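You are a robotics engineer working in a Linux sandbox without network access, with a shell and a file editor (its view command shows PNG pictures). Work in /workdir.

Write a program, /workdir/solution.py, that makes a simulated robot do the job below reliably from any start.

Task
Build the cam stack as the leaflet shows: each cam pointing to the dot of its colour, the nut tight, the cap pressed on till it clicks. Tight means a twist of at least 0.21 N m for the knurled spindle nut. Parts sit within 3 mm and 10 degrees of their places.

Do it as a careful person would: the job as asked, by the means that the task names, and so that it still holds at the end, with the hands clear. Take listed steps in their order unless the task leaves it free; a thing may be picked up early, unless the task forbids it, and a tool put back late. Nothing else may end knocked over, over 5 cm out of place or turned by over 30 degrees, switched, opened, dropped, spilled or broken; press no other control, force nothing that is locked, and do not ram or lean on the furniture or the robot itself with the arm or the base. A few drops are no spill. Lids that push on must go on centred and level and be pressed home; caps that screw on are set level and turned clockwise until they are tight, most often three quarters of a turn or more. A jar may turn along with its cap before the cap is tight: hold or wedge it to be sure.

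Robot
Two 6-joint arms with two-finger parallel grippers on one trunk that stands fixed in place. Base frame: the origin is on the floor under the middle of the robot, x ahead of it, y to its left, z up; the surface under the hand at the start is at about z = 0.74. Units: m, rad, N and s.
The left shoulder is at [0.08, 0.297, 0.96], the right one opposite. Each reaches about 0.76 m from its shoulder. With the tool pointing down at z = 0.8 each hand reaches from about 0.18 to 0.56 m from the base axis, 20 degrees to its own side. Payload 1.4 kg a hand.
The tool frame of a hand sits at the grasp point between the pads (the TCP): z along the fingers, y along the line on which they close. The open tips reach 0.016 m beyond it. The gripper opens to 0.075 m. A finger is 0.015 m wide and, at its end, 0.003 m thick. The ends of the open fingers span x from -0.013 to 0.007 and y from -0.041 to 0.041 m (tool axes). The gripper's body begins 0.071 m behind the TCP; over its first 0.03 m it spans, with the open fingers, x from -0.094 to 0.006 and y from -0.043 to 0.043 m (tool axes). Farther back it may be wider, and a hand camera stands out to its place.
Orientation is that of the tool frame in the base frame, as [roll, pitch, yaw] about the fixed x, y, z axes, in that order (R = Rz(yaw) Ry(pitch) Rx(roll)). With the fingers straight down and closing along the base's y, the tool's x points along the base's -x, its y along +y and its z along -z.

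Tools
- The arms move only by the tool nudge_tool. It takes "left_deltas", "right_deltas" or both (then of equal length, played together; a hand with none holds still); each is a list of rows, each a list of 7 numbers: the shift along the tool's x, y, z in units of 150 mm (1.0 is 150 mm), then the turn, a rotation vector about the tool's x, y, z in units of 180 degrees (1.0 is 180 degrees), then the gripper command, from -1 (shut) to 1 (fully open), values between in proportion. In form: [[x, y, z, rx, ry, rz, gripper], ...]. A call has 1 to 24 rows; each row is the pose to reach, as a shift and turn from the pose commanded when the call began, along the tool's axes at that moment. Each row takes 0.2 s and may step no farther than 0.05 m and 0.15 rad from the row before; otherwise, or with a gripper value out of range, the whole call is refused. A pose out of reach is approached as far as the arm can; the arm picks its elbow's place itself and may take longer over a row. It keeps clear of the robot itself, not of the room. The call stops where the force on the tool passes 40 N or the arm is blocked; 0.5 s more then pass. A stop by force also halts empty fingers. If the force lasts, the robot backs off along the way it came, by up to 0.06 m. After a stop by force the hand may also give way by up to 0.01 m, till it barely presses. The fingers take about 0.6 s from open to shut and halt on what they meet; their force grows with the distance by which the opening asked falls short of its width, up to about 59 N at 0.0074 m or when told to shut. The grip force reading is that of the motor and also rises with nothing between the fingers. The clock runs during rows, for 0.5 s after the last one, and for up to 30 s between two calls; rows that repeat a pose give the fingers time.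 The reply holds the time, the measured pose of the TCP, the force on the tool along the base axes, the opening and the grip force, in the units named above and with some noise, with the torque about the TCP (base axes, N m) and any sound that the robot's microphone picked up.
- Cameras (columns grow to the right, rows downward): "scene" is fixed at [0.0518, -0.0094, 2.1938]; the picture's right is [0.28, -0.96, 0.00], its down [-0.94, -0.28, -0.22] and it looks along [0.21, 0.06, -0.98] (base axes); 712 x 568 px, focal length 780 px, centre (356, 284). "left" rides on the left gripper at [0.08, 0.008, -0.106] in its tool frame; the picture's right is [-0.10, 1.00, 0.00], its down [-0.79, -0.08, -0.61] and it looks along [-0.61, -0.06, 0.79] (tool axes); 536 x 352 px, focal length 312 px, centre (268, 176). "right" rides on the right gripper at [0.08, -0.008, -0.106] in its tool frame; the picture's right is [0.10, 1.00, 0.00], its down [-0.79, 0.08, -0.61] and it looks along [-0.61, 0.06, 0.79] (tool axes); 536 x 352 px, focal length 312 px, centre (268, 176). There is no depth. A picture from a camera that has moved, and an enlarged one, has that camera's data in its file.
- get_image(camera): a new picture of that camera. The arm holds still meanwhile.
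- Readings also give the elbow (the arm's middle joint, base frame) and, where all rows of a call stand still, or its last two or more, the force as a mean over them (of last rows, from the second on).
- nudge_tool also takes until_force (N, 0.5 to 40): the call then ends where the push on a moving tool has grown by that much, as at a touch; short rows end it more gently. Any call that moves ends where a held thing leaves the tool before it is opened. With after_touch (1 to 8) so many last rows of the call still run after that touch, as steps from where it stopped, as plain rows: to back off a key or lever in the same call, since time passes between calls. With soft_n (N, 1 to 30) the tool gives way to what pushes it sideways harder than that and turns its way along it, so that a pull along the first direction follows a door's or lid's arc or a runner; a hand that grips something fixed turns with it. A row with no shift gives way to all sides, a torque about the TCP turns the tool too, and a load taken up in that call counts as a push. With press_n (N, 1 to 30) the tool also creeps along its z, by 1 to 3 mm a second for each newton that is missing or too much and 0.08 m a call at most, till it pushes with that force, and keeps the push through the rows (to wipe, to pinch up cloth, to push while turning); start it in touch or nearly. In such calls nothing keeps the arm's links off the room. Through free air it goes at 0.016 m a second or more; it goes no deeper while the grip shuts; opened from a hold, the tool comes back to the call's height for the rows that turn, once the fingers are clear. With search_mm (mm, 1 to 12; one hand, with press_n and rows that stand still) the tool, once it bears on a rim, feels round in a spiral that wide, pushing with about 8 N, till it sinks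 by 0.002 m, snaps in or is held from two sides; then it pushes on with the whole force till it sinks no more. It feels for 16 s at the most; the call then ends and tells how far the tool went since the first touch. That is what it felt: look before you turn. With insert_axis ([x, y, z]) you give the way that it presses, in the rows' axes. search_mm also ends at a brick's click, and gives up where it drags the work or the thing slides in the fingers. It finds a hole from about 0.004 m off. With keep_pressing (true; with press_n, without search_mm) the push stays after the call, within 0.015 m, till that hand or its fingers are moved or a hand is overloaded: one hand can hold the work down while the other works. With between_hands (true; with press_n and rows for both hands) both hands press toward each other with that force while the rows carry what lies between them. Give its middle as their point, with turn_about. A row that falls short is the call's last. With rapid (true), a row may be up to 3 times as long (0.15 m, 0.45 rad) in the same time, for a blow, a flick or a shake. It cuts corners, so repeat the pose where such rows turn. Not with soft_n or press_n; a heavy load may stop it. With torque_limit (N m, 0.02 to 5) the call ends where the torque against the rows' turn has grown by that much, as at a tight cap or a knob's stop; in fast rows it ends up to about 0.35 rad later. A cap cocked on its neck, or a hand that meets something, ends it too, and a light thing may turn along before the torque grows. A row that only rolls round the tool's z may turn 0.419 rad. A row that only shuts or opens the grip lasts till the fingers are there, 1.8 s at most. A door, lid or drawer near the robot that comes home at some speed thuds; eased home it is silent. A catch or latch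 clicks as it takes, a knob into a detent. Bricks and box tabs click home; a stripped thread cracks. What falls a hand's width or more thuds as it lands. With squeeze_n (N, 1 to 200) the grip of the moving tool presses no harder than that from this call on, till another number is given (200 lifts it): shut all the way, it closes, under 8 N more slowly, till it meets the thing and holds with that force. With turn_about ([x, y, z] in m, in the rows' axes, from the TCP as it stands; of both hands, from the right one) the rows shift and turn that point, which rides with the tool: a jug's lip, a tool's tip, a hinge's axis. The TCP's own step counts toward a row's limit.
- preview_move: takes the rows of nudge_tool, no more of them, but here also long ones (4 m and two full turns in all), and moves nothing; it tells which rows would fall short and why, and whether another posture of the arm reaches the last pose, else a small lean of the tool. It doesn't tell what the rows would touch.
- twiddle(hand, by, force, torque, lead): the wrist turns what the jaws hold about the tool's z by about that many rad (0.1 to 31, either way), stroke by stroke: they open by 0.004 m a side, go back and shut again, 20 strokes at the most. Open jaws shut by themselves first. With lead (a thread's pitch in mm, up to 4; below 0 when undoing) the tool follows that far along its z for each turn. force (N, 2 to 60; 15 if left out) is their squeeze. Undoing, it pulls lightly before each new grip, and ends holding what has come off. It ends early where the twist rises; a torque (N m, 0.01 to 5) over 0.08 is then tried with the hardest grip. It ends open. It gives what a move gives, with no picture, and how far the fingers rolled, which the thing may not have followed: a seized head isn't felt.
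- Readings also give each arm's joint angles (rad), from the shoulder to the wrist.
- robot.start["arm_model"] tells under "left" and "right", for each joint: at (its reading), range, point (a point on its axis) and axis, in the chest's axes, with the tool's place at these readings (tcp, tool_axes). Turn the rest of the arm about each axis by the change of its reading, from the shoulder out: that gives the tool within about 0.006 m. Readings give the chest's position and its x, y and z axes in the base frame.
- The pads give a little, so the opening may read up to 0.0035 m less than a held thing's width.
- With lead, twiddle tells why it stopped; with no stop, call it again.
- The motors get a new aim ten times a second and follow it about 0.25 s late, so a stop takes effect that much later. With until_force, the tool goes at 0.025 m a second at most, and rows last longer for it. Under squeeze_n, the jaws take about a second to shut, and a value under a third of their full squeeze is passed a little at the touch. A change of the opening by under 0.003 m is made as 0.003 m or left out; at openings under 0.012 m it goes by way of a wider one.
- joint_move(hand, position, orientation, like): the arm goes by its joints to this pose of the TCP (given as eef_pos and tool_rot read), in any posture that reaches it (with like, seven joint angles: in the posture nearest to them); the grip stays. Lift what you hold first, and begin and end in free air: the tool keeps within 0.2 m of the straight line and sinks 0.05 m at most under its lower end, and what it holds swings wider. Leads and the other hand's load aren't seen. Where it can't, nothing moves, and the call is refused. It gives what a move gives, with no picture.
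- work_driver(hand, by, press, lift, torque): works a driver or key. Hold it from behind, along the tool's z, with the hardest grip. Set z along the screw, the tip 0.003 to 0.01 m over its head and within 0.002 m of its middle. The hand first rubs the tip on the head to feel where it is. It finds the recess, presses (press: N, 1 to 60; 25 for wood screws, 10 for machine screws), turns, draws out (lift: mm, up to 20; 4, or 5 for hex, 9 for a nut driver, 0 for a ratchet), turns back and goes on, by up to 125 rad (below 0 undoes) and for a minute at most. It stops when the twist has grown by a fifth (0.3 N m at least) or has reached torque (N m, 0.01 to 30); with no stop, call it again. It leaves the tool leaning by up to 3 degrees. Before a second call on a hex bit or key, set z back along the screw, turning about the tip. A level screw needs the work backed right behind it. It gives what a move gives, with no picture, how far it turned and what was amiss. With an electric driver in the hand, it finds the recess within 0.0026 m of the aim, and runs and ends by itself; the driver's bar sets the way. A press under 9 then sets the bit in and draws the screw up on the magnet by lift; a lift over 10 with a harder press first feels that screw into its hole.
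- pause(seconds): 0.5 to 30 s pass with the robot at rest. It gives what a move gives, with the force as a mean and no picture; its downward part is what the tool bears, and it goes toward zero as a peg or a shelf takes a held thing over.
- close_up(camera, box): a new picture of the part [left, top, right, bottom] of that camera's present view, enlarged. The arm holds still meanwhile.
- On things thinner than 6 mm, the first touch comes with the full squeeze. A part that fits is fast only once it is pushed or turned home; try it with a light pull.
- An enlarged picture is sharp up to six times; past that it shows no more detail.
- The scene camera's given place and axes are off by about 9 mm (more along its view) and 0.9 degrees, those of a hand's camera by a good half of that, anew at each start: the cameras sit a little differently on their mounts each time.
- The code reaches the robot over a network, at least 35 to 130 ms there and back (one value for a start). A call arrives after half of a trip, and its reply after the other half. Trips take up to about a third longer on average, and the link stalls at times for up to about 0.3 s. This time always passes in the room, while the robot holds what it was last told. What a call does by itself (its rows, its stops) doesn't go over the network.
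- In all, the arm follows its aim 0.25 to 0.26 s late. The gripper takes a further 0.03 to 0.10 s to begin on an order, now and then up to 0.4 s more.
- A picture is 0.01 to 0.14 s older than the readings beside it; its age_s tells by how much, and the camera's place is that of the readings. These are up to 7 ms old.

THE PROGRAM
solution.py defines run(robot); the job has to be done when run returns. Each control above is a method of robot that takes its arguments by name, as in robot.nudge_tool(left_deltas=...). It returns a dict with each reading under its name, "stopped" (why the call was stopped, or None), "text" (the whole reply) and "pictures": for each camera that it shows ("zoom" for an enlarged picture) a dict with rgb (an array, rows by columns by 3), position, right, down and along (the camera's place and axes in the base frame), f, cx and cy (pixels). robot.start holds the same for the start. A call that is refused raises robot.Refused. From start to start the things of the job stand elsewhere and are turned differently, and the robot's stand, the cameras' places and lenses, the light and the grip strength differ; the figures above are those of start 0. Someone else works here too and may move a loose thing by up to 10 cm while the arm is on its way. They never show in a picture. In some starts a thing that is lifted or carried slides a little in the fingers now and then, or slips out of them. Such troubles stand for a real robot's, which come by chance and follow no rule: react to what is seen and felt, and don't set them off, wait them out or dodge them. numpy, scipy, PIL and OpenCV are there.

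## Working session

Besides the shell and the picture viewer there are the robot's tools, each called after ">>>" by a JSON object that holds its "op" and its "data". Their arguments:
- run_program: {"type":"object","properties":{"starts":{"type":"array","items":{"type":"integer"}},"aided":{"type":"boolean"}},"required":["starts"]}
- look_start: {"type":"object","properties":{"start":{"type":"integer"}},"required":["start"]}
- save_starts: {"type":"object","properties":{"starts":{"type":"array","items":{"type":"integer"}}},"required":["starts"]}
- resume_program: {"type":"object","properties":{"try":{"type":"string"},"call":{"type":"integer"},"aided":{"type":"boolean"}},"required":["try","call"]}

Start 0 reads:
time: 0.0
left_eef_pos: [0.2952, 0.2635, 1.0182]
left_tool_rot: [-3.142, 0.003, 3.138]
left_wrist_force: [0.3, 0.1, 0.4]
left_moment: [0.0, 0.0, 0.05]
left_gripper_width: 0.075
left_grasp_force: 0.1
left_joint angles: [0.131, 0.042, 0.0, 1.628, 1.466, 1.571, 0.127]
left_elbow: [0.0912, 0.2959, 1.2241]
right_eef_pos: [0.2964, -0.4094, 0.966]
right_tool_rot: [-3.14, -0.012, 3.133]
right_wrist_force: [0.7, 0.9, -0.1]
right_moment: [0.01, -0.03, 0.0]
right_gripper_width: 0.075
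right_grasp_force: 0.2
right_joint angles: [-0.37, 0.12, 0.0, 1.756, 1.276, 1.578, -0.361]
right_elbow: [0.1081, -0.3189, 1.2219]
chest position: [-0.0, 0.0001, 0.9599]
chest axes: [[1.0, 0.0004, 0.0], [-0.0004, 1.0, 0.0], [0.0, 0.0, 1.0]]
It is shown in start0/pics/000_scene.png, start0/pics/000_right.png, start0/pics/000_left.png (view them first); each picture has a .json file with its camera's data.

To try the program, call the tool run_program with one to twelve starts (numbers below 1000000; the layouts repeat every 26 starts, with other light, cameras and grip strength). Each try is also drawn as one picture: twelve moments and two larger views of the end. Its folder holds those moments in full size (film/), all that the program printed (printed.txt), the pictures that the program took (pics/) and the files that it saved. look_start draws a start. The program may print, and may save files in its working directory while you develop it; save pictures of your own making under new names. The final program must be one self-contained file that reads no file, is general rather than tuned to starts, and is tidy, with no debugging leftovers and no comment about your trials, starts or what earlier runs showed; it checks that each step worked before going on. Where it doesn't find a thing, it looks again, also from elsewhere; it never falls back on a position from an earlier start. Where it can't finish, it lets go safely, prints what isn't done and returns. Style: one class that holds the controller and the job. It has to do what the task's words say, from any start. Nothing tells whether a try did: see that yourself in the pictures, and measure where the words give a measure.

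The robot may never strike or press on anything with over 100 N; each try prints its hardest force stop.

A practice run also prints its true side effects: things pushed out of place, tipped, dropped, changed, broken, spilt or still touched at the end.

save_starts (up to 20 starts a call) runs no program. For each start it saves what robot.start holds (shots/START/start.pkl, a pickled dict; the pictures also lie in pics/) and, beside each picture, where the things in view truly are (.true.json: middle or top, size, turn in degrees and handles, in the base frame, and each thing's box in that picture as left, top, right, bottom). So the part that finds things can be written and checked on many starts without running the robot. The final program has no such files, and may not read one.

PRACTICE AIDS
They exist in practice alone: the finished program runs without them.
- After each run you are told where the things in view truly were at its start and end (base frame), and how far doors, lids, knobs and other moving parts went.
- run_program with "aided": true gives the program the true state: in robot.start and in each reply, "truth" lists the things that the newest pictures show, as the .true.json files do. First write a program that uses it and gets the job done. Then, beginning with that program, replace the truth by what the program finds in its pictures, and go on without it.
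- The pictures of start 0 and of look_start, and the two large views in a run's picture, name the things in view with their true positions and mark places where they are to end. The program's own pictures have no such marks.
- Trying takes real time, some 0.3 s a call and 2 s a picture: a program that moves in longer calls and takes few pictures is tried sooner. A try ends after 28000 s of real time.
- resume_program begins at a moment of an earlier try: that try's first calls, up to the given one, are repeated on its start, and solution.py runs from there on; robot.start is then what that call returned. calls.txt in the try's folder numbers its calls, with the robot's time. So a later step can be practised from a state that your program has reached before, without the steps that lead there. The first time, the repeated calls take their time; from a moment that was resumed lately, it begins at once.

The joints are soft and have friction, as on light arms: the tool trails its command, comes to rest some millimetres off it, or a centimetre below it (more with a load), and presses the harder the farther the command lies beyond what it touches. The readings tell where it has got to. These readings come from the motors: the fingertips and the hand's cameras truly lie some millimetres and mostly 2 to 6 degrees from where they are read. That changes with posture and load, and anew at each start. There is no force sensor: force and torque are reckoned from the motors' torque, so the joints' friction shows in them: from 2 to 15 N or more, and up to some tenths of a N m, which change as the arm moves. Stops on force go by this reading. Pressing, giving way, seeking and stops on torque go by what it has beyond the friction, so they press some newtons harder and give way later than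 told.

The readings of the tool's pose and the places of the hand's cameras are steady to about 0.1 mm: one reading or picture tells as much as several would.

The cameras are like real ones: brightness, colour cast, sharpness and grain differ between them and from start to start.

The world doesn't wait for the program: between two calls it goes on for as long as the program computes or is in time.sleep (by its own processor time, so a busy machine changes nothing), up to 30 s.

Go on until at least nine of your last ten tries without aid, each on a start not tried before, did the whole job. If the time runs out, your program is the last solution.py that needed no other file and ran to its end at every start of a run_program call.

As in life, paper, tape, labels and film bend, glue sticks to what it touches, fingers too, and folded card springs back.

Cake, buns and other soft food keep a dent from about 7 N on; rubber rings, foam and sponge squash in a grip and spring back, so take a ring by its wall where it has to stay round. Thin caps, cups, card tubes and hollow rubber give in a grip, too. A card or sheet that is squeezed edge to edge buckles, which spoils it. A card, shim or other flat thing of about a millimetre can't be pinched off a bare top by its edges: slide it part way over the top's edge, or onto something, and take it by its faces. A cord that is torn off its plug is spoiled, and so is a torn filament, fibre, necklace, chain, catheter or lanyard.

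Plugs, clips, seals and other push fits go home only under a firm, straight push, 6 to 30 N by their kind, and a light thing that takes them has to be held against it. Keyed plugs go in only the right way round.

```bash
cd /workdir; ls -laR . | head -50; cat start0/pics/*.json; nproc; free -g; python3 -V
```

```text
.:
total 16
drwxr-xr-x  4 agent agent 4096 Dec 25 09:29 .
drwxr-xr-x 22 root  root  4096 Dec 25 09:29 ..
drwxr-xr-x  2 agent agent 4096 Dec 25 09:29 pics
drwxr-xr-x  3 agent agent 4096 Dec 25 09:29 start0

./pics:
total 8
drwxr-xr-x 2 agent agent 4096 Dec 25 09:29 .
drwxr-xr-x 4 agent agent 4096 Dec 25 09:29 ..

./start0:
total 12
drwxr-xr-x 3 agent agent 4096 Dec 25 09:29 .
drwxr-xr-x 4 agent agent 4096 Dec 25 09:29 ..
drwxr-xr-x 2 agent agent 4096 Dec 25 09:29 pics

./start0/pics:
total 1184
drwxr-xr-x 2 agent agent   4096 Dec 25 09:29 .
drwxr-xr-x 3 agent agent   4096 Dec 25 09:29 ..
-rw-r--r-- 1 agent agent    197 Jan  1  1970 000_left.json
-rw-r--r-- 1 agent agent 258443 Jan  1  1970 000_left.png
-rw-r--r-- 1 agent agent    194 Jan  1  1970 000_right.json
-rw-r--r-- 1 agent agent 259063 Jan  1  1970 000_right.png
-rw-r--r-- 1 agent agent    199 Jan  1  1970 000_scene.json
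-rw-r--r-- 1 agent agent 666386 Jan  1  1970 000_scene.png
{"position": [0.2145, 0.2715, 1.1244], "right": [0.1009, 0.995, 0.0005], "down": [0.7853, -0.0799, 0.614], "along": [0.6109, -0.0615, -0.7893], "f": 312.3, "cx": 268.0, "cy": 176.0, "age_s": 0.038}{"position": [0.2181, -0.4154, 1.0723], "right": [-0.0892, 0.996, -0.0], "down": [0.7953, 0.0713, 0.602], "along": [0.5995, 0.0537, -0.7985], "f": 312.3, "cx": 268.0, "cy": 176.0, "age_s": 0.02}{"position": [0.0518, -0.0094, 2.1938], "right": [0.2832, -0.9591, 0.0], "down": [-0.9359, -0.2764, -0.2184], "along": [0.2095, 0.0619, -0.9759], "f": 780.3, "cx": 356.0, "cy": 284.0, "age_s": 0.069}2
               total        used        free      shared  buff/cache   available
Mem:               3           0           3           0           0           3
Swap:              0           0           0
Python 3.13.15
```

View /workdir/start0/pics/000_scene.png

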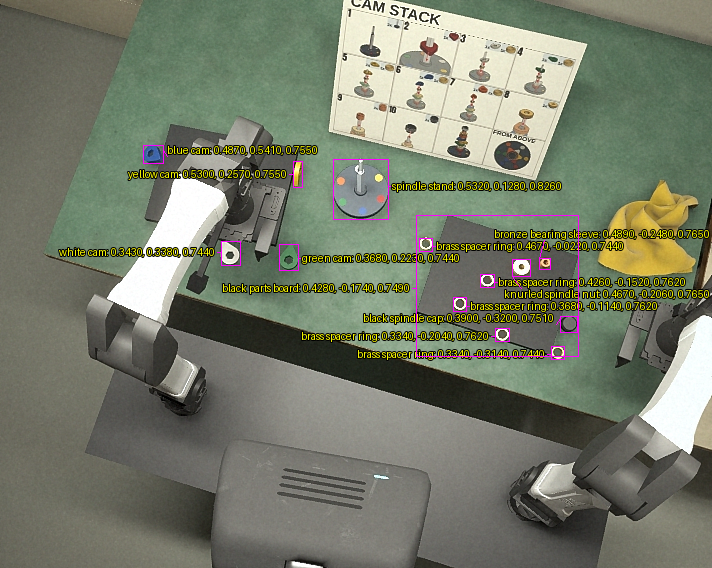

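View /workdir/start0/pics/000_right.png

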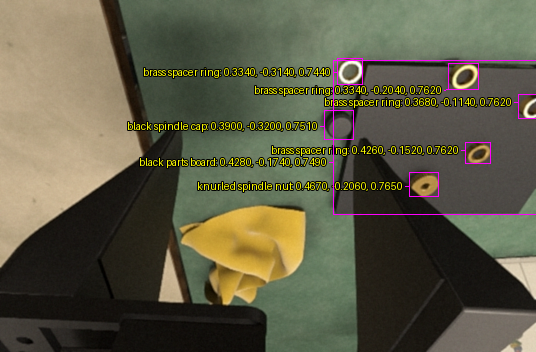

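View /workdir/start0/pics/000_left.png

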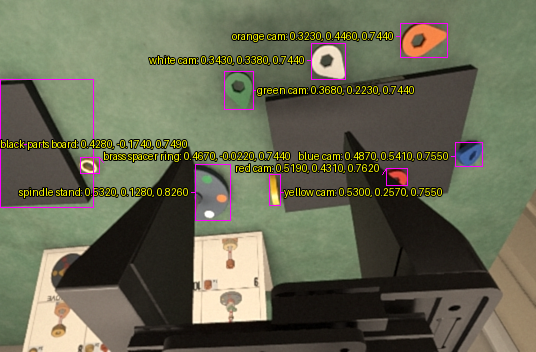

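>>> {"op": "save_starts", "data": {"starts": [0,1,2,3,4,5,6,7,8,9,10,11,12,13,14,15,16,17,18,19]}}

```text
shots/0: start.pkl, pics/000_scene.true.json, pics/000_right.true.json, pics/000_left.true.json
shots/1: start.pkl, pics/000_scene.true.json, pics/000_right.true.json, pics/000_left.true.json
shots/2: start.pkl, pics/000_scene.true.json, pics/000_right.true.json, pics/000_left.true.json
shots/3: start.pkl, pics/000_scene.true.json, pics/000_right.true.json, pics/000_left.true.json
shots/4: start.pkl, pics/000_scene.true.json, pics/000_right.true.json, pics/000_left.true.json
shots/5: start.pkl, pics/000_scene.true.json, pics/000_right.true.json, pics/000_left.true.json
shots/6: start.pkl, pics/000_scene.true.json, pics/000_right.true.json, pics/000_left.true.json
shots/7: start.pkl, pics/000_scene.true.json, pics/000_right.true.json, pics/000_left.true.json
shots/8: start.pkl, pics/000_scene.true.json, pics/000_right.true.json, pics/000_left.true.json
shots/9: start.pkl, pics/000_scene.true.json, pics/000_right.true.json, pics/000_left.true.json
shots/10: start.pkl, pics/000_scene.true.json, pics/000_right.true.json, pics/000_left.true.json
shots/11: start.pkl, pics/000_scene.true.json, pics/000_right.true.json, pics/000_left.true.json
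shots/12: start.pkl, pics/000_scene.true.json, pics/000_right.true.json, pics/000_left.true.json
shots/13: start.pkl, pics/000_scene.true.json, pics/000_right.true.json, pics/000_left.true.json
shots/14: start.pkl, pics/000_scene.true.json, pics/000_right.true.json, pics/000_left.true.json
shots/15: start.pkl, pics/000_scene.true.json, pics/000_right.true.json, pics/000_left.true.json
shots/16: start.pkl, pics/000_scene.true.json, pics/000_right.true.json, pics/000_left.true.json
shots/17: start.pkl, pics/000_scene.true.json, pics/000_right.true.json, pics/000_left.true.json
shots/18: start.pkl, pics/000_scene.true.json, pics/000_right.true.json, pics/000_left.true.json
shots/19: start.pkl, pics/000_scene.true.json, pics/000_right.true.json, pics/000_left.true.json
```

>>> {"op": "save_starts", "data": {"starts": [20,21,22,23,24,25,26,27,28,29,30,31,32,33,34,35,36,37,38,39]}}

```text
shots/20: start.pkl, pics/000_scene.true.json, pics/000_right.true.json, pics/000_left.true.json
shots/21: start.pkl, pics/000_scene.true.json, pics/000_right.true.json, pics/000_left.true.json
shots/22: start.pkl, pics/000_scene.true.json, pics/000_right.true.json, pics/000_left.true.json
shots/23: start.pkl, pics/000_scene.true.json, pics/000_right.true.json, pics/000_left.true.json
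shots/24: start.pkl, pics/000_scene.true.json, pics/000_right.true.json, pics/000_left.true.json
shots/25: start.pkl, pics/000_scene.true.json, pics/000_right.true.json, pics/000_left.true.json
shots/26: start.pkl, pics/000_scene.true.json, pics/000_right.true.json, pics/000_left.true.json
shots/27: start.pkl, pics/000_scene.true.json, pics/000_right.true.json, pics/000_left.true.json
shots/28: start.pkl, pics/000_scene.true.json, pics/000_right.true.json, pics/000_left.true.json
shots/29: start.pkl, pics/000_scene.true.json, pics/000_right.true.json, pics/000_left.true.json
shots/30: start.pkl, pics/000_scene.true.json, pics/000_right.true.json, pics/000_left.true.json
shots/31: start.pkl, pics/000_scene.true.json, pics/000_right.true.json, pics/000_left.true.json
shots/32: start.pkl, pics/000_scene.true.json, pics/000_right.true.json, pics/000_left.true.json
shots/33: start.pkl, pics/000_scene.true.json, pics/000_right.true.json, pics/000_left.true.json
shots/34: start.pkl, pics/000_scene.true.json, pics/000_right.true.json, pics/000_left.true.json
shots/35: start.pkl, pics/000_scene.true.json, pics/000_right.true.json, pics/000_left.true.json
shots/36: start.pkl, pics/000_scene.true.json, pics/000_right.true.json, pics/000_left.true.json
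shots/37: start.pkl, pics/000_scene.true.json, pics/000_right.true.json, pics/000_left.true.json
shots/38: start.pkl, pics/000_scene.true.json, pics/000_right.true.json, pics/000_left.true.json
shots/39: start.pkl, pics/000_scene.true.json, pics/000_right.true.json, pics/000_left.true.json
```

```bash
cd /workdir; ls -R shots/0; cat shots/0/pics/000_scene.true.json; echo; cat shots/0/pics/000_left.true.json; python3 -c "
import pickle
d=pickle.load(open('shots/0/start.pkl','rb'))
for k,v in d.items():
    if k=='pictures':
        for c,p in v.items(): print(c,{a:(b if a!='rgb' else b.shape) for a,b in p.items()})
    else: print(k,':',v)
"
```

```text
shots/0:
pics
start.pkl

shots/0/pics:
000_left.json
000_left.png
000_left.true.json
000_right.json
000_right.png
000_right.true.json
000_scene.json
000_scene.png
000_scene.true.json
{"time_s": 0.0, "things": [{"name": "spindle stand", "centre": [0.532, 0.128, 0.826], "size": [0.107, 0.107, 0.172], "yaw": -39.0, "tilt": 0, "foot_top_z": [0.74, 0.912], "box": [333, 159, 388, 219]}, {"name": "red cam", "centre": [0.519, 0.431, 0.762], "size": [0.049, 0.036, 0.009], "yaw": -90.0, "tilt": 0, "foot_top_z": [0.758, 0.767]}, {"name": "brass spacer ring", "centre": [0.368, -0.114, 0.762], "size": [0.024, 0.024, 0.009], "yaw": 31.0, "tilt": 0, "foot_top_z": [0.758, 0.767], "box": [453, 297, 466, 311]}, {"name": "white cam", "centre": [0.343, 0.338, 0.744], "size": [0.049, 0.036, 0.009], "yaw": 44.0, "tilt": 0, "foot_top_z": [0.74, 0.749], "box": [221, 241, 240, 265]}, {"name": "brass spacer ring", "centre": [0.426, -0.152, 0.762], "size": [0.024, 0.024, 0.009], "yaw": 98.0, "tilt": 0, "foot_top_z": [0.758, 0.767], "box": [480, 274, 494, 287]}, {"name": "green cam", "centre": [0.368, 0.223, 0.744], "size": [0.049, 0.036, 0.009], "yaw":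 9.0, "tilt": 0, "foot_top_z": [0.74, 0.749], "box": [279, 244, 298, 270]}, {"name": "brass spacer ring", "centre": [0.334, -0.204, 0.762], "size": [0.024, 0.024, 0.009], "yaw": 134.0, "tilt": 0, "foot_top_z": [0.758, 0.767], "box": [495, 328, 509, 341]}, {"name": "yellow cam", "centre": [0.53, 0.257, 0.755], "size": [0.049, 0.036, 0.009], "yaw": -175.0, "tilt": 90, "foot_top_z": [0.727, 0.783], "box": [293, 161, 302, 187]}, {"name": "brass spacer ring", "centre": [0.467, -0.022, 0.744], "size": [0.024, 0.024, 0.009], "yaw": -74.0, "tilt": 0, "foot_top_z": [0.74, 0.749], "box": [419, 238, 432, 251]}, {"name": "blue cam", "centre": [0.487, 0.541, 0.755], "size": [0.049, 0.036, 0.009], "yaw": -110.0, "tilt": 26, "foot_top_z": [0.737, 0.772], "box": [143, 145, 163, 163]}, {"name": "brass spacer ring", "centre": [0.334, -0.314, 0.744], "size": [0.024, 0.024, 0.009], "yaw": -176.0, "tilt": 0, "foot_top_z": [0.74, 0.749], "box": [551, 346, 564, 359]}, {"name": "orange cam", "centre": [0.323, 0.446, 0.744], "size": [0.049, 0.036, 0.009], "yaw": 97.0, "tilt": 0, "foot_top_z": [0.74, 0.749]}, {"name": "bronze bearing sleeve", "centre": [0.489, -0.248, 0.765], "size": [0.018, 0.018, 0.014], "yaw": 55.0, "tilt": 0, "foot_top_z": [0.758, 0.772], "box": [539, 258, 550, 269]}, {"name": "knurled spindle nut", "centre": [0.467, -0.206, 0.765], "size": [0.032, 0.032, 0.015], "yaw": -92.0, "tilt": 0, "foot_top_z": [0.758, 0.773], "box": [512, 259, 530, 276]}, {"name": "black spindle cap", "centre": [0.39, -0.32, 0.751], "size": [0.03, 0.03, 0.022], "yaw": 126.0, "tilt": 0, "foot_top_z": [0.74, 0.762], "box": [560, 316, 577, 332]}, {"name": "black parts board", "centre": [0.428, -0.174, 0.749], "size": [0.26, 0.2, 0.018], "yaw": -92.0, "tilt": 0, "foot_top_z": [0.74, 0.758], "box": [416, 215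, 578, 356]}]}
{"time_s": 0.0, "things": [{"name": "spindle stand", "centre": [0.532, 0.128, 0.826], "size": [0.107, 0.107, 0.172], "yaw": -39.0, "tilt": 0, "foot_top_z": [0.74, 0.912], "box": [195, 164, 230, 220]}, {"name": "red cam", "centre": [0.519, 0.431, 0.762], "size": [0.049, 0.036, 0.009], "yaw": -90.0, "tilt": 0, "foot_top_z": [0.758, 0.767], "box": [386, 168, 407, 185]}, {"name": "brass spacer ring", "centre": [0.368, -0.114, 0.762], "size": [0.024, 0.024, 0.009], "yaw": 31.0, "tilt": 0, "foot_top_z": [0.758, 0.767]}, {"name": "white cam", "centre": [0.343, 0.338, 0.744], "size": [0.049, 0.036, 0.009], "yaw": 44.0, "tilt": 0, "foot_top_z": [0.74, 0.749], "box": [311, 43, 345, 79]}, {"name": "brass spacer ring", "centre": [0.426, -0.152, 0.762], "size": [0.024, 0.024, 0.009], "yaw": 98.0, "tilt": 0, "foot_top_z": [0.758, 0.767]}, {"name": "green cam", "centre": [0.368, 0.223, 0.744], "size": [0.049, 0.036, 0.009], "yaw": 9.0, "tilt": 0, "foot_top_z": [0.74, 0.749], "box": [224, 71, 253, 109]}, {"name": "brass spacer ring", "centre": [0.334, -0.204, 0.762], "size": [0.024, 0.024, 0.009], "yaw": 134.0, "tilt": 0, "foot_top_z": [0.758, 0.767]}, {"name": "yellow cam", "centre": [0.53, 0.257, 0.755], "size": [0.049, 0.036, 0.009], "yaw": -175.0, "tilt": 90, "foot_top_z": [0.727, 0.783], "box": [269, 174, 280, 205]}, {"name": "brass spacer ring", "centre": [0.467, -0.022, 0.744], "size": [0.024, 0.024, 0.009], "yaw": -74.0, "tilt": 0, "foot_top_z": [0.74, 0.749], "box": [80, 157, 99, 173]}, {"name": "blue cam", "centre": [0.487, 0.541, 0.755], "size": [0.049, 0.036, 0.009], "yaw": -110.0, "tilt": 26, "foot_top_z": [0.737, 0.772], "box": [455, 142, 482, 166]}, {"name": "brass spacer ring", "centre": [0.334, -0.314, 0.744], "size": [0.024, 0.024, 0.009], "yaw": -176.0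, "tilt": 0, "foot_top_z": [0.74, 0.749]}, {"name": "orange cam", "centre": [0.323, 0.446, 0.744], "size": [0.049, 0.036, 0.009], "yaw": 97.0, "tilt": 0, "foot_top_z": [0.74, 0.749], "box": [400, 23, 447, 57]}, {"name": "bronze bearing sleeve", "centre": [0.489, -0.248, 0.765], "size": [0.018, 0.018, 0.014], "yaw": 55.0, "tilt": 0, "foot_top_z": [0.758, 0.772]}, {"name": "knurled spindle nut", "centre": [0.467, -0.206, 0.765], "size": [0.032, 0.032, 0.015], "yaw": -92.0, "tilt": 0, "foot_top_z": [0.758, 0.773]}, {"name": "black spindle cap", "centre": [0.39, -0.32, 0.751], "size": [0.03, 0.03, 0.022], "yaw": 126.0, "tilt": 0, "foot_top_z": [0.74, 0.762]}, {"name": "black parts board", "centre": [0.428, -0.174, 0.749], "size": [0.26, 0.2, 0.018], "yaw": -92.0, "tilt": 0, "foot_top_z": [0.74, 0.758], "box": [0, 79, 93, 207]}]}stopped : None
text : time: 0.0
left_eef_pos: [0.2952, 0.2635, 1.0182]
left_tool_rot: [-3.142, 0.003, 3.138]
left_wrist_force: [0.3, 0.1, 0.4]
left_moment: [0.0, 0.0, 0.05]
left_gripper_width: 0.075
left_grasp_force: 0.1
left_joint angles: [0.131, 0.042, 0.0, 1.628, 1.466, 1.571, 0.127]
left_elbow: [0.0912, 0.2959, 1.2241]
right_eef_pos: [0.2964, -0.4094, 0.966]
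right_tool_rot: [-3.14, -0.012, 3.133]
right_wrist_force: [0.7, 0.9, -0.1]
right_moment: [0.01, -0.03, 0.0]
right_gripper_width: 0.075
right_grasp_force: 0.2
right_joint angles: [-0.37, 0.12, 0.0, 1.756, 1.276, 1.578, -0.361]
right_elbow: [0.1081, -0.3189, 1.2219]
chest position: [-0.0, 0.0001, 0.9599]
chest axes: [[1.0, 0.0004, 0.0], [-0.0004, 1.0, 0.0], [0.0, 0.0, 1.0]]
time : 0.0
left_eef_pos : [0.2952, 0.2635, 1.0182]
left_tool_rot : [-3.142, 0.003, 3.138]
left_wrist_force : [0.3, 0.1, 0.4]
left_moment : [0.0, 0.0, 0.05]
left_gripper_width : 0.075
left_grasp_force : 0.1
left_joint angles : [0.131, 0.042, 0.0, 1.628, 1.466, 1.571, 0.127]
left_elbow : [0.0912, 0.2959, 1.2241]
right_eef_pos : [0.2964, -0.4094, 0.966]
right_tool_rot : [-3.14, -0.012, 3.133]
right_wrist_force : [0.7, 0.9, -0.1]
right_moment : [0.01, -0.03, 0.0]
right_gripper_width : 0.075
right_grasp_force : 0.2
right_joint angles : [-0.37, 0.12, 0.0, 1.756, 1.276, 1.578, -0.361]
right_elbow : [0.1081, -0.3189, 1.2219]
chest position : [-0.0, 0.0001, 0.9599]
chest axes : [[1.0, 0.0004, 0.0], [-0.0004, 1.0, 0.0], [0.0, 0.0, 1.0]]
scene {'position': array([ 0.0518, -0.0094,  2.1938]), 'right': array([ 0.2832, -0.9591,  0.    ]), 'down': array([-0.9359, -0.2764, -0.2184]), 'along': array([ 0.2095,  0.0619, -0.9759]), 'f': 780.3, 'cx': 356.0, 'cy': 284.0, 'age_s': 0.069, 'rgb': (568, 712, 3)}
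right {'position': array([ 0.2181, -0.4154,  1.0723]), 'right': array([-0.0892,  0.996 , -0.    ]), 'down': array([0.7953, 0.0713, 0.602 ]), 'along': array([ 0.5995,  0.0537, -0.7985]), 'f': 312.3, 'cx': 268.0, 'cy': 176.0, 'age_s': 0.02, 'rgb': (352, 536, 3)}
left {'position': array([0.2145, 0.2715, 1.1244]), 'right': array([1.009e-01, 9.950e-01, 5.000e-04]), 'down': array([ 0.7853, -0.0799,  0.614 ]), 'along': array([ 0.6109, -0.0615, -0.7893]), 'f': 312.3, 'cx': 268.0, 'cy': 176.0, 'age_s': 0.038, 'rgb': (352, 536, 3)}
arm_model : {'left': {'at': [0.13107, 0.04259, 0.0, 1.62874, 1.46643, 1.57097, 0.12776], 'range': [[-2.58309, 3.01942], [-1.53589, 2.05949], [0.0, 0.0], [0.03491, 3.05433], [-1.53589, 1.53589], [0.03491, 3.10669], [-2.05949, 2.05949]], 'point': [[0.06, 0.3, -0.0409], [0.0798, 0.2974, 0.0], [0.0798, 0.2974, 0.0], [0.091, 0.2959, 0.2638], [0.3386, 0.2633, 0.2989], [0.3781, 0.2581, 0.225], [0.339, 0.2632, 0.1896]], 'axis': [[0.0, 0.0, -1.0], [0.1307, 0.9914, 0.0], [0.0, 0.0, 0.0], [0.1307, 0.9914, 0.0], [0.1307, 0.9914, 0.0], [0.9914, -0.1307, 0.0039], [-0.0039, 0.0004, 1.0]], 'slides': [False, False, False, False, False, False, False], 'tcp': [0.2955, 0.2633, 0.0584], 'tool_axes': [[-1.0, 0.0033, -0.0039], [0.0033, 1.0, -0.0004], [0.0039, -0.0004, -1.0]]}, 'right': {'at': [-0.37036, 0.12008, 0.0, 1.7558, 1.27584, 1.57708, -0.36198], 'range': [[-2.58309, 3.01942], [-1.53589, 2.05949], [0.0, 0.0], [0.03491, 3.05433], [-1.53589, 1.53589], [0.03491, 3.10669], [-2.05949, 2.05949]], 'point': [[0.06, -0.3, -0.0409], [0.0787, -0.3072, 0.0], [0.0787, -0.3072, 0.0], [0.1082, -0.3187, 0.2621], [0.3428, -0.4098, 0.2457], [0.3789, -0.4238, 0.1713], [0.3417, -0.4096, 0.1364]], 'axis': [[0.0, 0.0, 1.0], [0.362, 0.9322, 0.0], [0.0, 0.0, 0.0], [0.362, 0.9322, 0.0], [0.362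, 0.9322, 0.0], [-0.9321, 0.362, 0.0103], [-0.0118, -0.0021, -0.9999]], 'slides': [False, False, False, False, False, False, False], 'tcp': [0.2961, -0.4095, 0.0059], 'tool_axes': [[-0.9999, 0.0083, 0.0118], [0.0083, 1.0, -0.0022], [-0.0118, -0.0021, -0.9999]]}}
```

```bash
cd /workdir; python3 -c "
from PIL import Image
for g in range(0,3):
    W=Image.new('RGB',(712*3,568*3))
    for i in range(9):
        W.paste(Image.open(f'shots/{g*9+i}/pics/000_scene.png'),((i%3)*712,(i//3)*568))
    W.save(f'/tmp/m{g}.png')
"; pip list 2>/dev/null
```

```text
(no output)
```

View /tmp/m0.png

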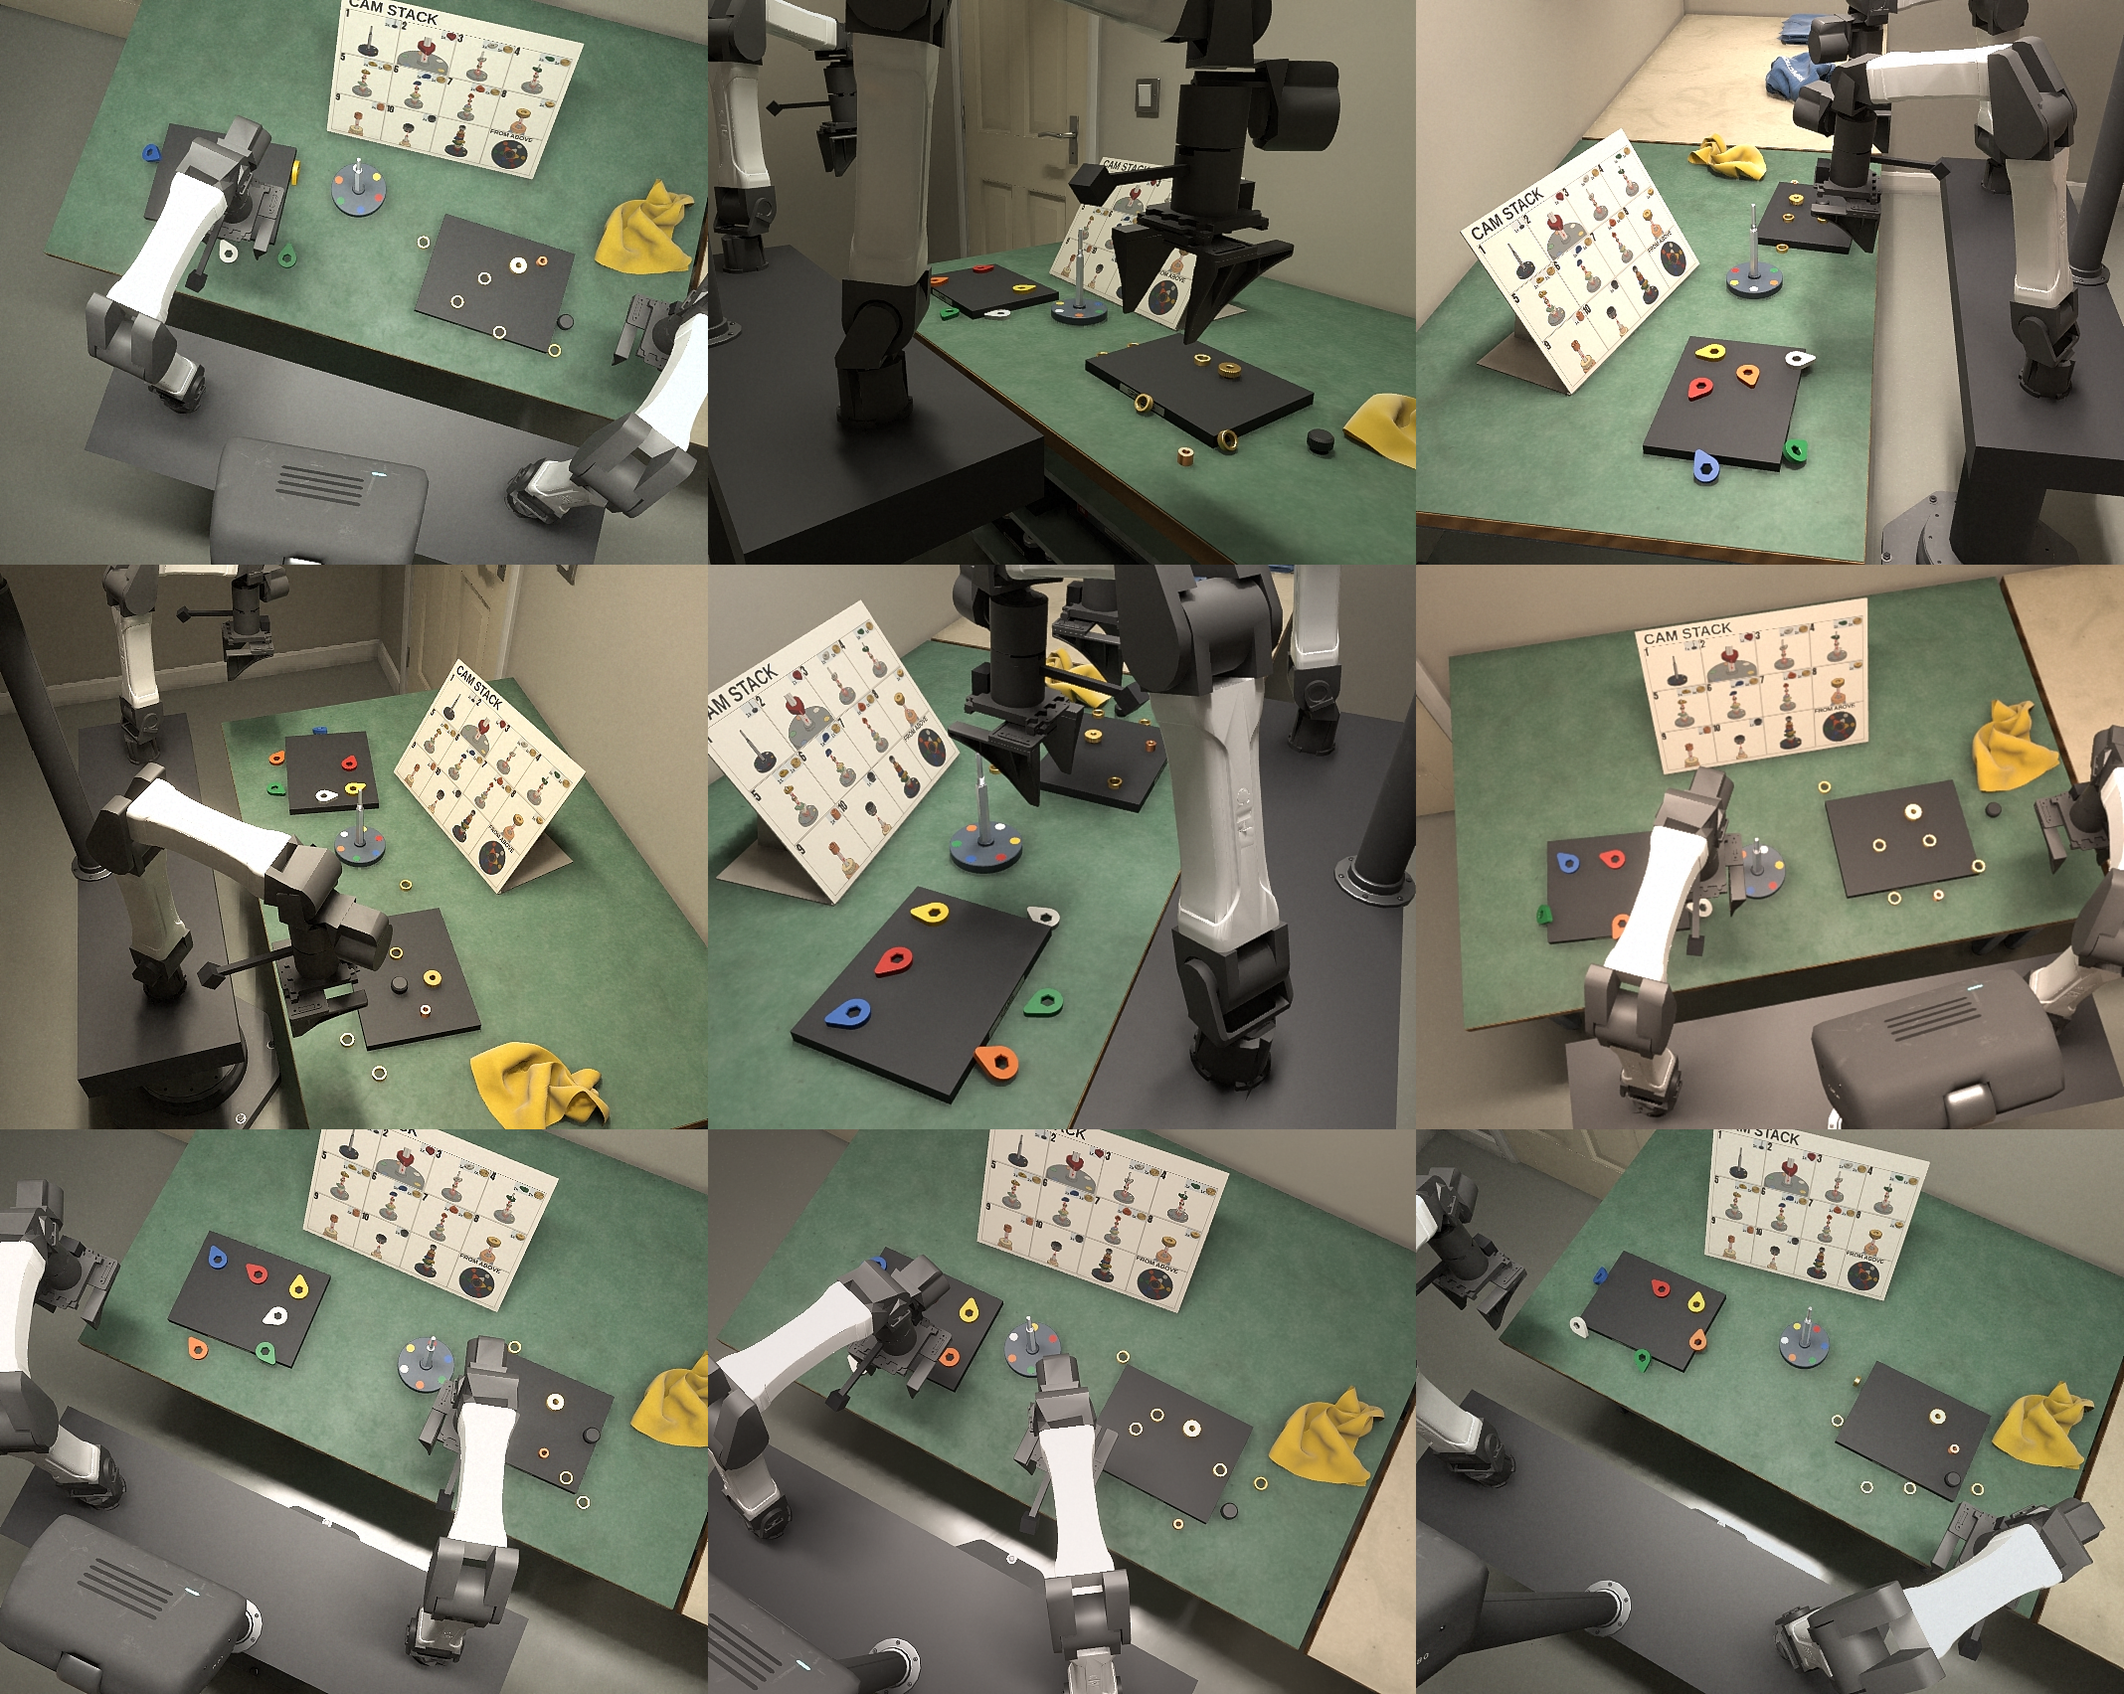

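```bash
cd /workdir; python3 -c "
import json
for s in range(27):
    T={}
    d=json.load(open(f'shots/{s}/pics/000_scene.true.json'))['things']
    print('---',s,len(d))
    print('; '.join(f\"{t['name'].replace('brass spacer ','').replace('spindle ','').replace('knurled ','').replace('bronze bearing ','').replace('black ','')} {t['centre'][0]:.2f},{t['centre'][1]:.2f},{t['centre'][2]:.3f}\"+(f\" T{t['tilt']}\" if t['tilt'] else '') for t in d))
" | head -30; python3 -c "import numpy,scipy,cv2,PIL;print(numpy.__version__,scipy.__version__,cv2.__version__,PIL.__version__)"; python3 -c "import matplotlib"; python3 -c "import torch"; python3 -c "import sklearn";  python3 -c "import mujoco"; which gcc g++
```

```text
--- 0 16
stand 0.53,0.13,0.826; red cam 0.52,0.43,0.762; ring 0.37,-0.11,0.762; white cam 0.34,0.34,0.744; ring 0.43,-0.15,0.762; green cam 0.37,0.22,0.744; ring 0.33,-0.20,0.762; yellow cam 0.53,0.26,0.755 T90; ring 0.47,-0.02,0.744; blue cam 0.49,0.54,0.755 T26; ring 0.33,-0.31,0.744; orange cam 0.32,0.45,0.744; sleeve 0.49,-0.25,0.765; nut 0.47,-0.21,0.765; cap 0.39,-0.32,0.751; parts board 0.43,-0.17,0.749
--- 1 16
stand 0.57,0.03,0.826; red cam 0.55,0.35,0.762; ring 0.48,-0.15,0.744; white cam 0.44,0.11,0.744; ring 0.43,-0.43,0.752 T53; green cam 0.37,0.17,0.744; ring 0.57,-0.28,0.762; yellow cam 0.54,0.17,0.762; ring 0.55,-0.15,0.744; blue cam 0.40,0.40,0.754 T50; ring 0.42,-0.31,0.752 T54; orange cam 0.42,0.32,0.762; sleeve 0.37,-0.42,0.747; nut 0.56,-0.33,0.765; cap 0.52,-0.50,0.751; parts board 0.53,-0.30,0.749
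--- 2 16
stand 0.52,-0.06,0.826; red cam 0.56,0.27,0.762; ring 0.48,-0.29,0.762; white cam 0.41,0.18,0.762; green cam 0.39,0.37,0.752 T32; ring 0.33,-0.29,0.744; yellow cam 0.56,0.18,0.762; ring 0.48,-0.19,0.744; blue cam 0.52,0.42,0.754 T25; ring 0.41,-0.29,0.762; orange cam 0.48,0.23,0.762; sleeve 0.49,-0.48,0.747; nut 0.47,-0.37,0.765; cap 0.42,-0.35,0.769; parts board 0.51,0.27,0.749; parts board 0.44,-0.33,0.749
--- 3 16
stand 0.47,0.02,0.826; red cam 0.51,0.27,0.762; ring 0.38,-0.26,0.762; white cam 0.43,0.17,0.762; ring 0.46,-0.28,0.762; green cam 0.33,0.24,0.744; ring 0.37,-0.48,0.744; yellow cam 0.50,0.18,0.762; ring 0.53,-0.11,0.744; blue cam 0.48,0.42,0.754 T25; ring 0.34,-0.41,0.744; orange cam 0.36,0.35,0.744; sleeve 0.47,-0.40,0.765; nut 0.51,-0.35,0.765; cap 0.45,-0.35,0.769; parts board 0.46,0.27,0.749
--- 4 16
stand 0.47,-0.00,0.826; red cam 0.46,0.26,0.762; ring 0.34,-0.22,0.762; white cam 0.33,0.10,0.744; ring 0.37,-0.47,0.744; green cam 0.27,0.23,0.744; yellow cam 0.46,0.17,0.762; ring 0.56,-0.21,0.744; blue cam 0.46,0.34,0.762; ring 0.45,-0.44,0.762; orange cam 0.29,0.32,0.753 T22; sleeve 0.32,-0.36,0.765; nut 0.43,-0.35,0.765; cap 0.42,-0.50,0.751; parts board 0.39,-0.32,0.749; parts board 0.41,0.25,0.749
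--- 5 16
stand 0.44,0.07,0.826; red cam 0.51,0.34,0.762; ring 0.44,-0.17,0.762; white cam 0.38,0.19,0.754 T24; ring 0.37,-0.34,0.762; green cam 0.42,0.47,0.760 T47; ring 0.34,-0.17,0.744; yellow cam 0.50,0.21,0.762; ring 0.59,-0.09,0.744; blue cam 0.52,0.42,0.762; ring 0.43,-0.26,0.762; orange cam 0.37,0.34,0.762; sleeve 0.33,-0.26,0.747; nut 0.49,-0.25,0.765; cap 0.48,-0.41,0.751; parts board 0.46,-0.22,0.749
--- 6 16
stand 0.52,-0.10,0.826; red cam 0.55,0.27,0.762; ring 0.46,-0.22,0.762; white cam 0.49,0.20,0.762; ring 0.37,-0.29,0.744; green cam 0.41,0.18,0.762; ring 0.40,-0.47,0.744; yellow cam 0.56,0.18,0.762; ring 0.63,-0.24,0.744; blue cam 0.55,0.36,0.762; ring 0.43,-0.42,0.762; orange cam 0.37,0.31,0.744; sleeve 0.45,-0.37,0.765; nut 0.55,-0.35,0.765; cap 0.52,-0.43,0.769; parts board 0.51,-0.32,0.749
--- 7 16
stand 0.55,0.08,0.826; red cam 0.56,0.31,0.762; ring 0.50,-0.16,0.762; white cam 0.37,0.36,0.744; ring 0.55,-0.18,0.762; green cam 0.45,0.28,0.762; ring 0.52,-0.41,0.744; yellow cam 0.56,0.22,0.762; ring 0.62,-0.08,0.744; blue cam 0.56,0.43,0.762; ring 0.51,-0.33,0.762; orange cam 0.46,0.21,0.762; sleeve 0.39,-0.31,0.747; nut 0.55,-0.25,0.765; cap 0.45,-0.38,0.751; parts board 0.51,0.30,0.749
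--- 8 16
stand 0.59,-0.06,0.826; red cam 0.55,0.28,0.762; ring 0.47,-0.20,0.744; white cam 0.39,0.39,0.754 T51; ring 0.37,-0.31,0.744; green cam 0.39,0.22,0.754 T27; ring 0.47,-0.51,0.744; yellow cam 0.56,0.19,0.762; ring 0.56,-0.20,0.752 T90; blue cam 0.52,0.42,0.752 T36; ring 0.41,-0.39,0.744; orange cam 0.48,0.14,0.762; sleeve 0.52,-0.43,0.765; nut 0.56,-0.37,0.765; cap 0.46,-0.45,0.769; parts board 0.51,0.27,0.749
--- 9 16
stand 0.43,-0.06,0.826; red cam 0.46,0.21,0.762; ring 0.39,-0.26,0.762; white cam 0.28,0.05,0.744; ring 0.32,-0.36,0.762; green cam 0.27,0.30,0.744; ring 0.24,-0.34,0.752 T90; yellow cam 0.46,0.12,0.762; ring 0.56,-0.27,0.744; blue cam 0.46,0.32,0.762; orange cam 0.35,0.17,0.762; sleeve 0.28,-0.42,0.765; nut 0.40,-0.35,0.765; cap 0.36,-0.43,0.769; parts board 0.35,-0.33,0.749; parts board 0.41,0.20,0.749
--- 10 16
stand 0.55,-0.08,0.826; red cam 0.56,0.26,0.762; ring 0.51,-0.27,0.762; white cam 0.41,0.11,0.755 T55; ring 0.49,-0.48,0.752 T90; green cam 0.48,0.20,0.762; ring 0.49,-0.41,0.762; yellow cam 0.56,0.17,0.762; ring 0.58,-0.27,0.762; blue cam 0.56,0.34,0.762; ring 0.42,-0.34,0.762; orange cam 0.39,0.28,0.744; sleeve 0.37,-0.35,0.747; nut 0.54,-0.37,0.765; cap 0.43,-0.42,0.769; parts board 0.51,0.25,0.749
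--- 11 16
stand 0.60,-0.03,0.826; red cam 0.62,0.41,0.762; ring 0.51,-0.18,0.762; white cam 0.42,0.15,0.744; ring 0.41,-0.39,0.752 T90; green cam 0.57,0.30,0.762; ring 0.51,-0.42,0.752 T56; yellow cam 0.65,0.29,0.762; ring 0.67,-0.17,0.744; blue cam 0.62,0.48,0.755 T90; ring 0.47,-0.24,0.762; orange cam 0.49,0.24,0.744; sleeve 0.45,-0.43,0.747 T180; nut 0.57,-0.32,0.765; cap 0.47,-0.30,0.769; parts board 0.54,-0.28,0.749
--- 12 16
stand 0.50,-0.02,0.826; red cam 0.56,0.31,0.762; ring 0.49,-0.19,0.762; white cam 0.37,0.18,0.744; ring 0.44,-0.46,0.744; green cam 0.48,0.28,0.762; ring 0.42,-0.40,0.762; yellow cam 0.56,0.22,0.762; ring 0.57,-0.16,0.762; blue cam 0.56,0.44,0.758 T38; ring 0.49,-0.43,0.744; orange cam 0.38,0.35,0.744; sleeve 0.53,-0.45,0.747; nut 0.54,-0.28,0.765; cap 0.48,-0.32,0.769; parts board 0.51,0.30,0.749
--- 13 16
stand 0.45,-0.00,0.826; red cam 0.59,0.15,0.744; ring 0.46,-0.28,0.762; white cam 0.47,0.14,0.762; ring 0.32,-0.42,0.744; green cam 0.45,0.38,0.762; ring 0.51,-0.42,0.762; yellow cam 0.55,0.29,0.762; ring 0.54,-0.15,0.744; blue cam 0.52,0.36,0.762; ring 0.46,-0.45,0.762; orange cam 0.32,0.31,0.744; sleeve 0.46,-0.39,0.765; nut 0.50,-0.37,0.765; cap 0.38,-0.30,0.769; parts board 0.49,0.28,0.749
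--- 14 16
stand 0.55,0.10,0.826; red cam 0.52,0.36,0.762; ring 0.51,-0.03,0.762; white cam 0.35,0.44,0.744; ring 0.40,-0.09,0.752 T53; green cam 0.37,0.33,0.762; ring 0.52,-0.12,0.762; yellow cam 0.51,0.27,0.762; ring 0.57,-0.06,0.762; blue cam 0.52,0.43,0.762; ring 0.34,-0.23,0.752 T90; orange cam 0.42,0.25,0.762; sleeve 0.43,-0.36,0.747; nut 0.51,-0.20,0.765; cap 0.45,-0.22,0.769; parts board 0.47,0.36,0.749
2.3.5 1.16.1 4.12.0 12.3.0Exception ignored on flushing sys.stdout:
BrokenPipeError: [Errno 32] Broken pipe
Traceback (most recent call last):
  File "<string>", line 1, in <module>
    import matplotlib
ModuleNotFoundError: No module named 'matplotlib'
Traceback (most recent call last):
  File "<string>", line 1, in <module>
    import torch
ModuleNotFoundError: No module named 'torch'
Traceback (most recent call last):
  File "<string>", line 1, in <module>
    import sklearn
ModuleNotFoundError: No module named 'sklearn'
which: no gcc in (/usr/local/sbin:/usr/local/bin:/usr/sbin:/usr/bin:/sbin:/bin)
which: no g++ in (/usr/local/sbin:/usr/local/bin:/usr/sbin:/usr/bin:/sbin:/bin)
```

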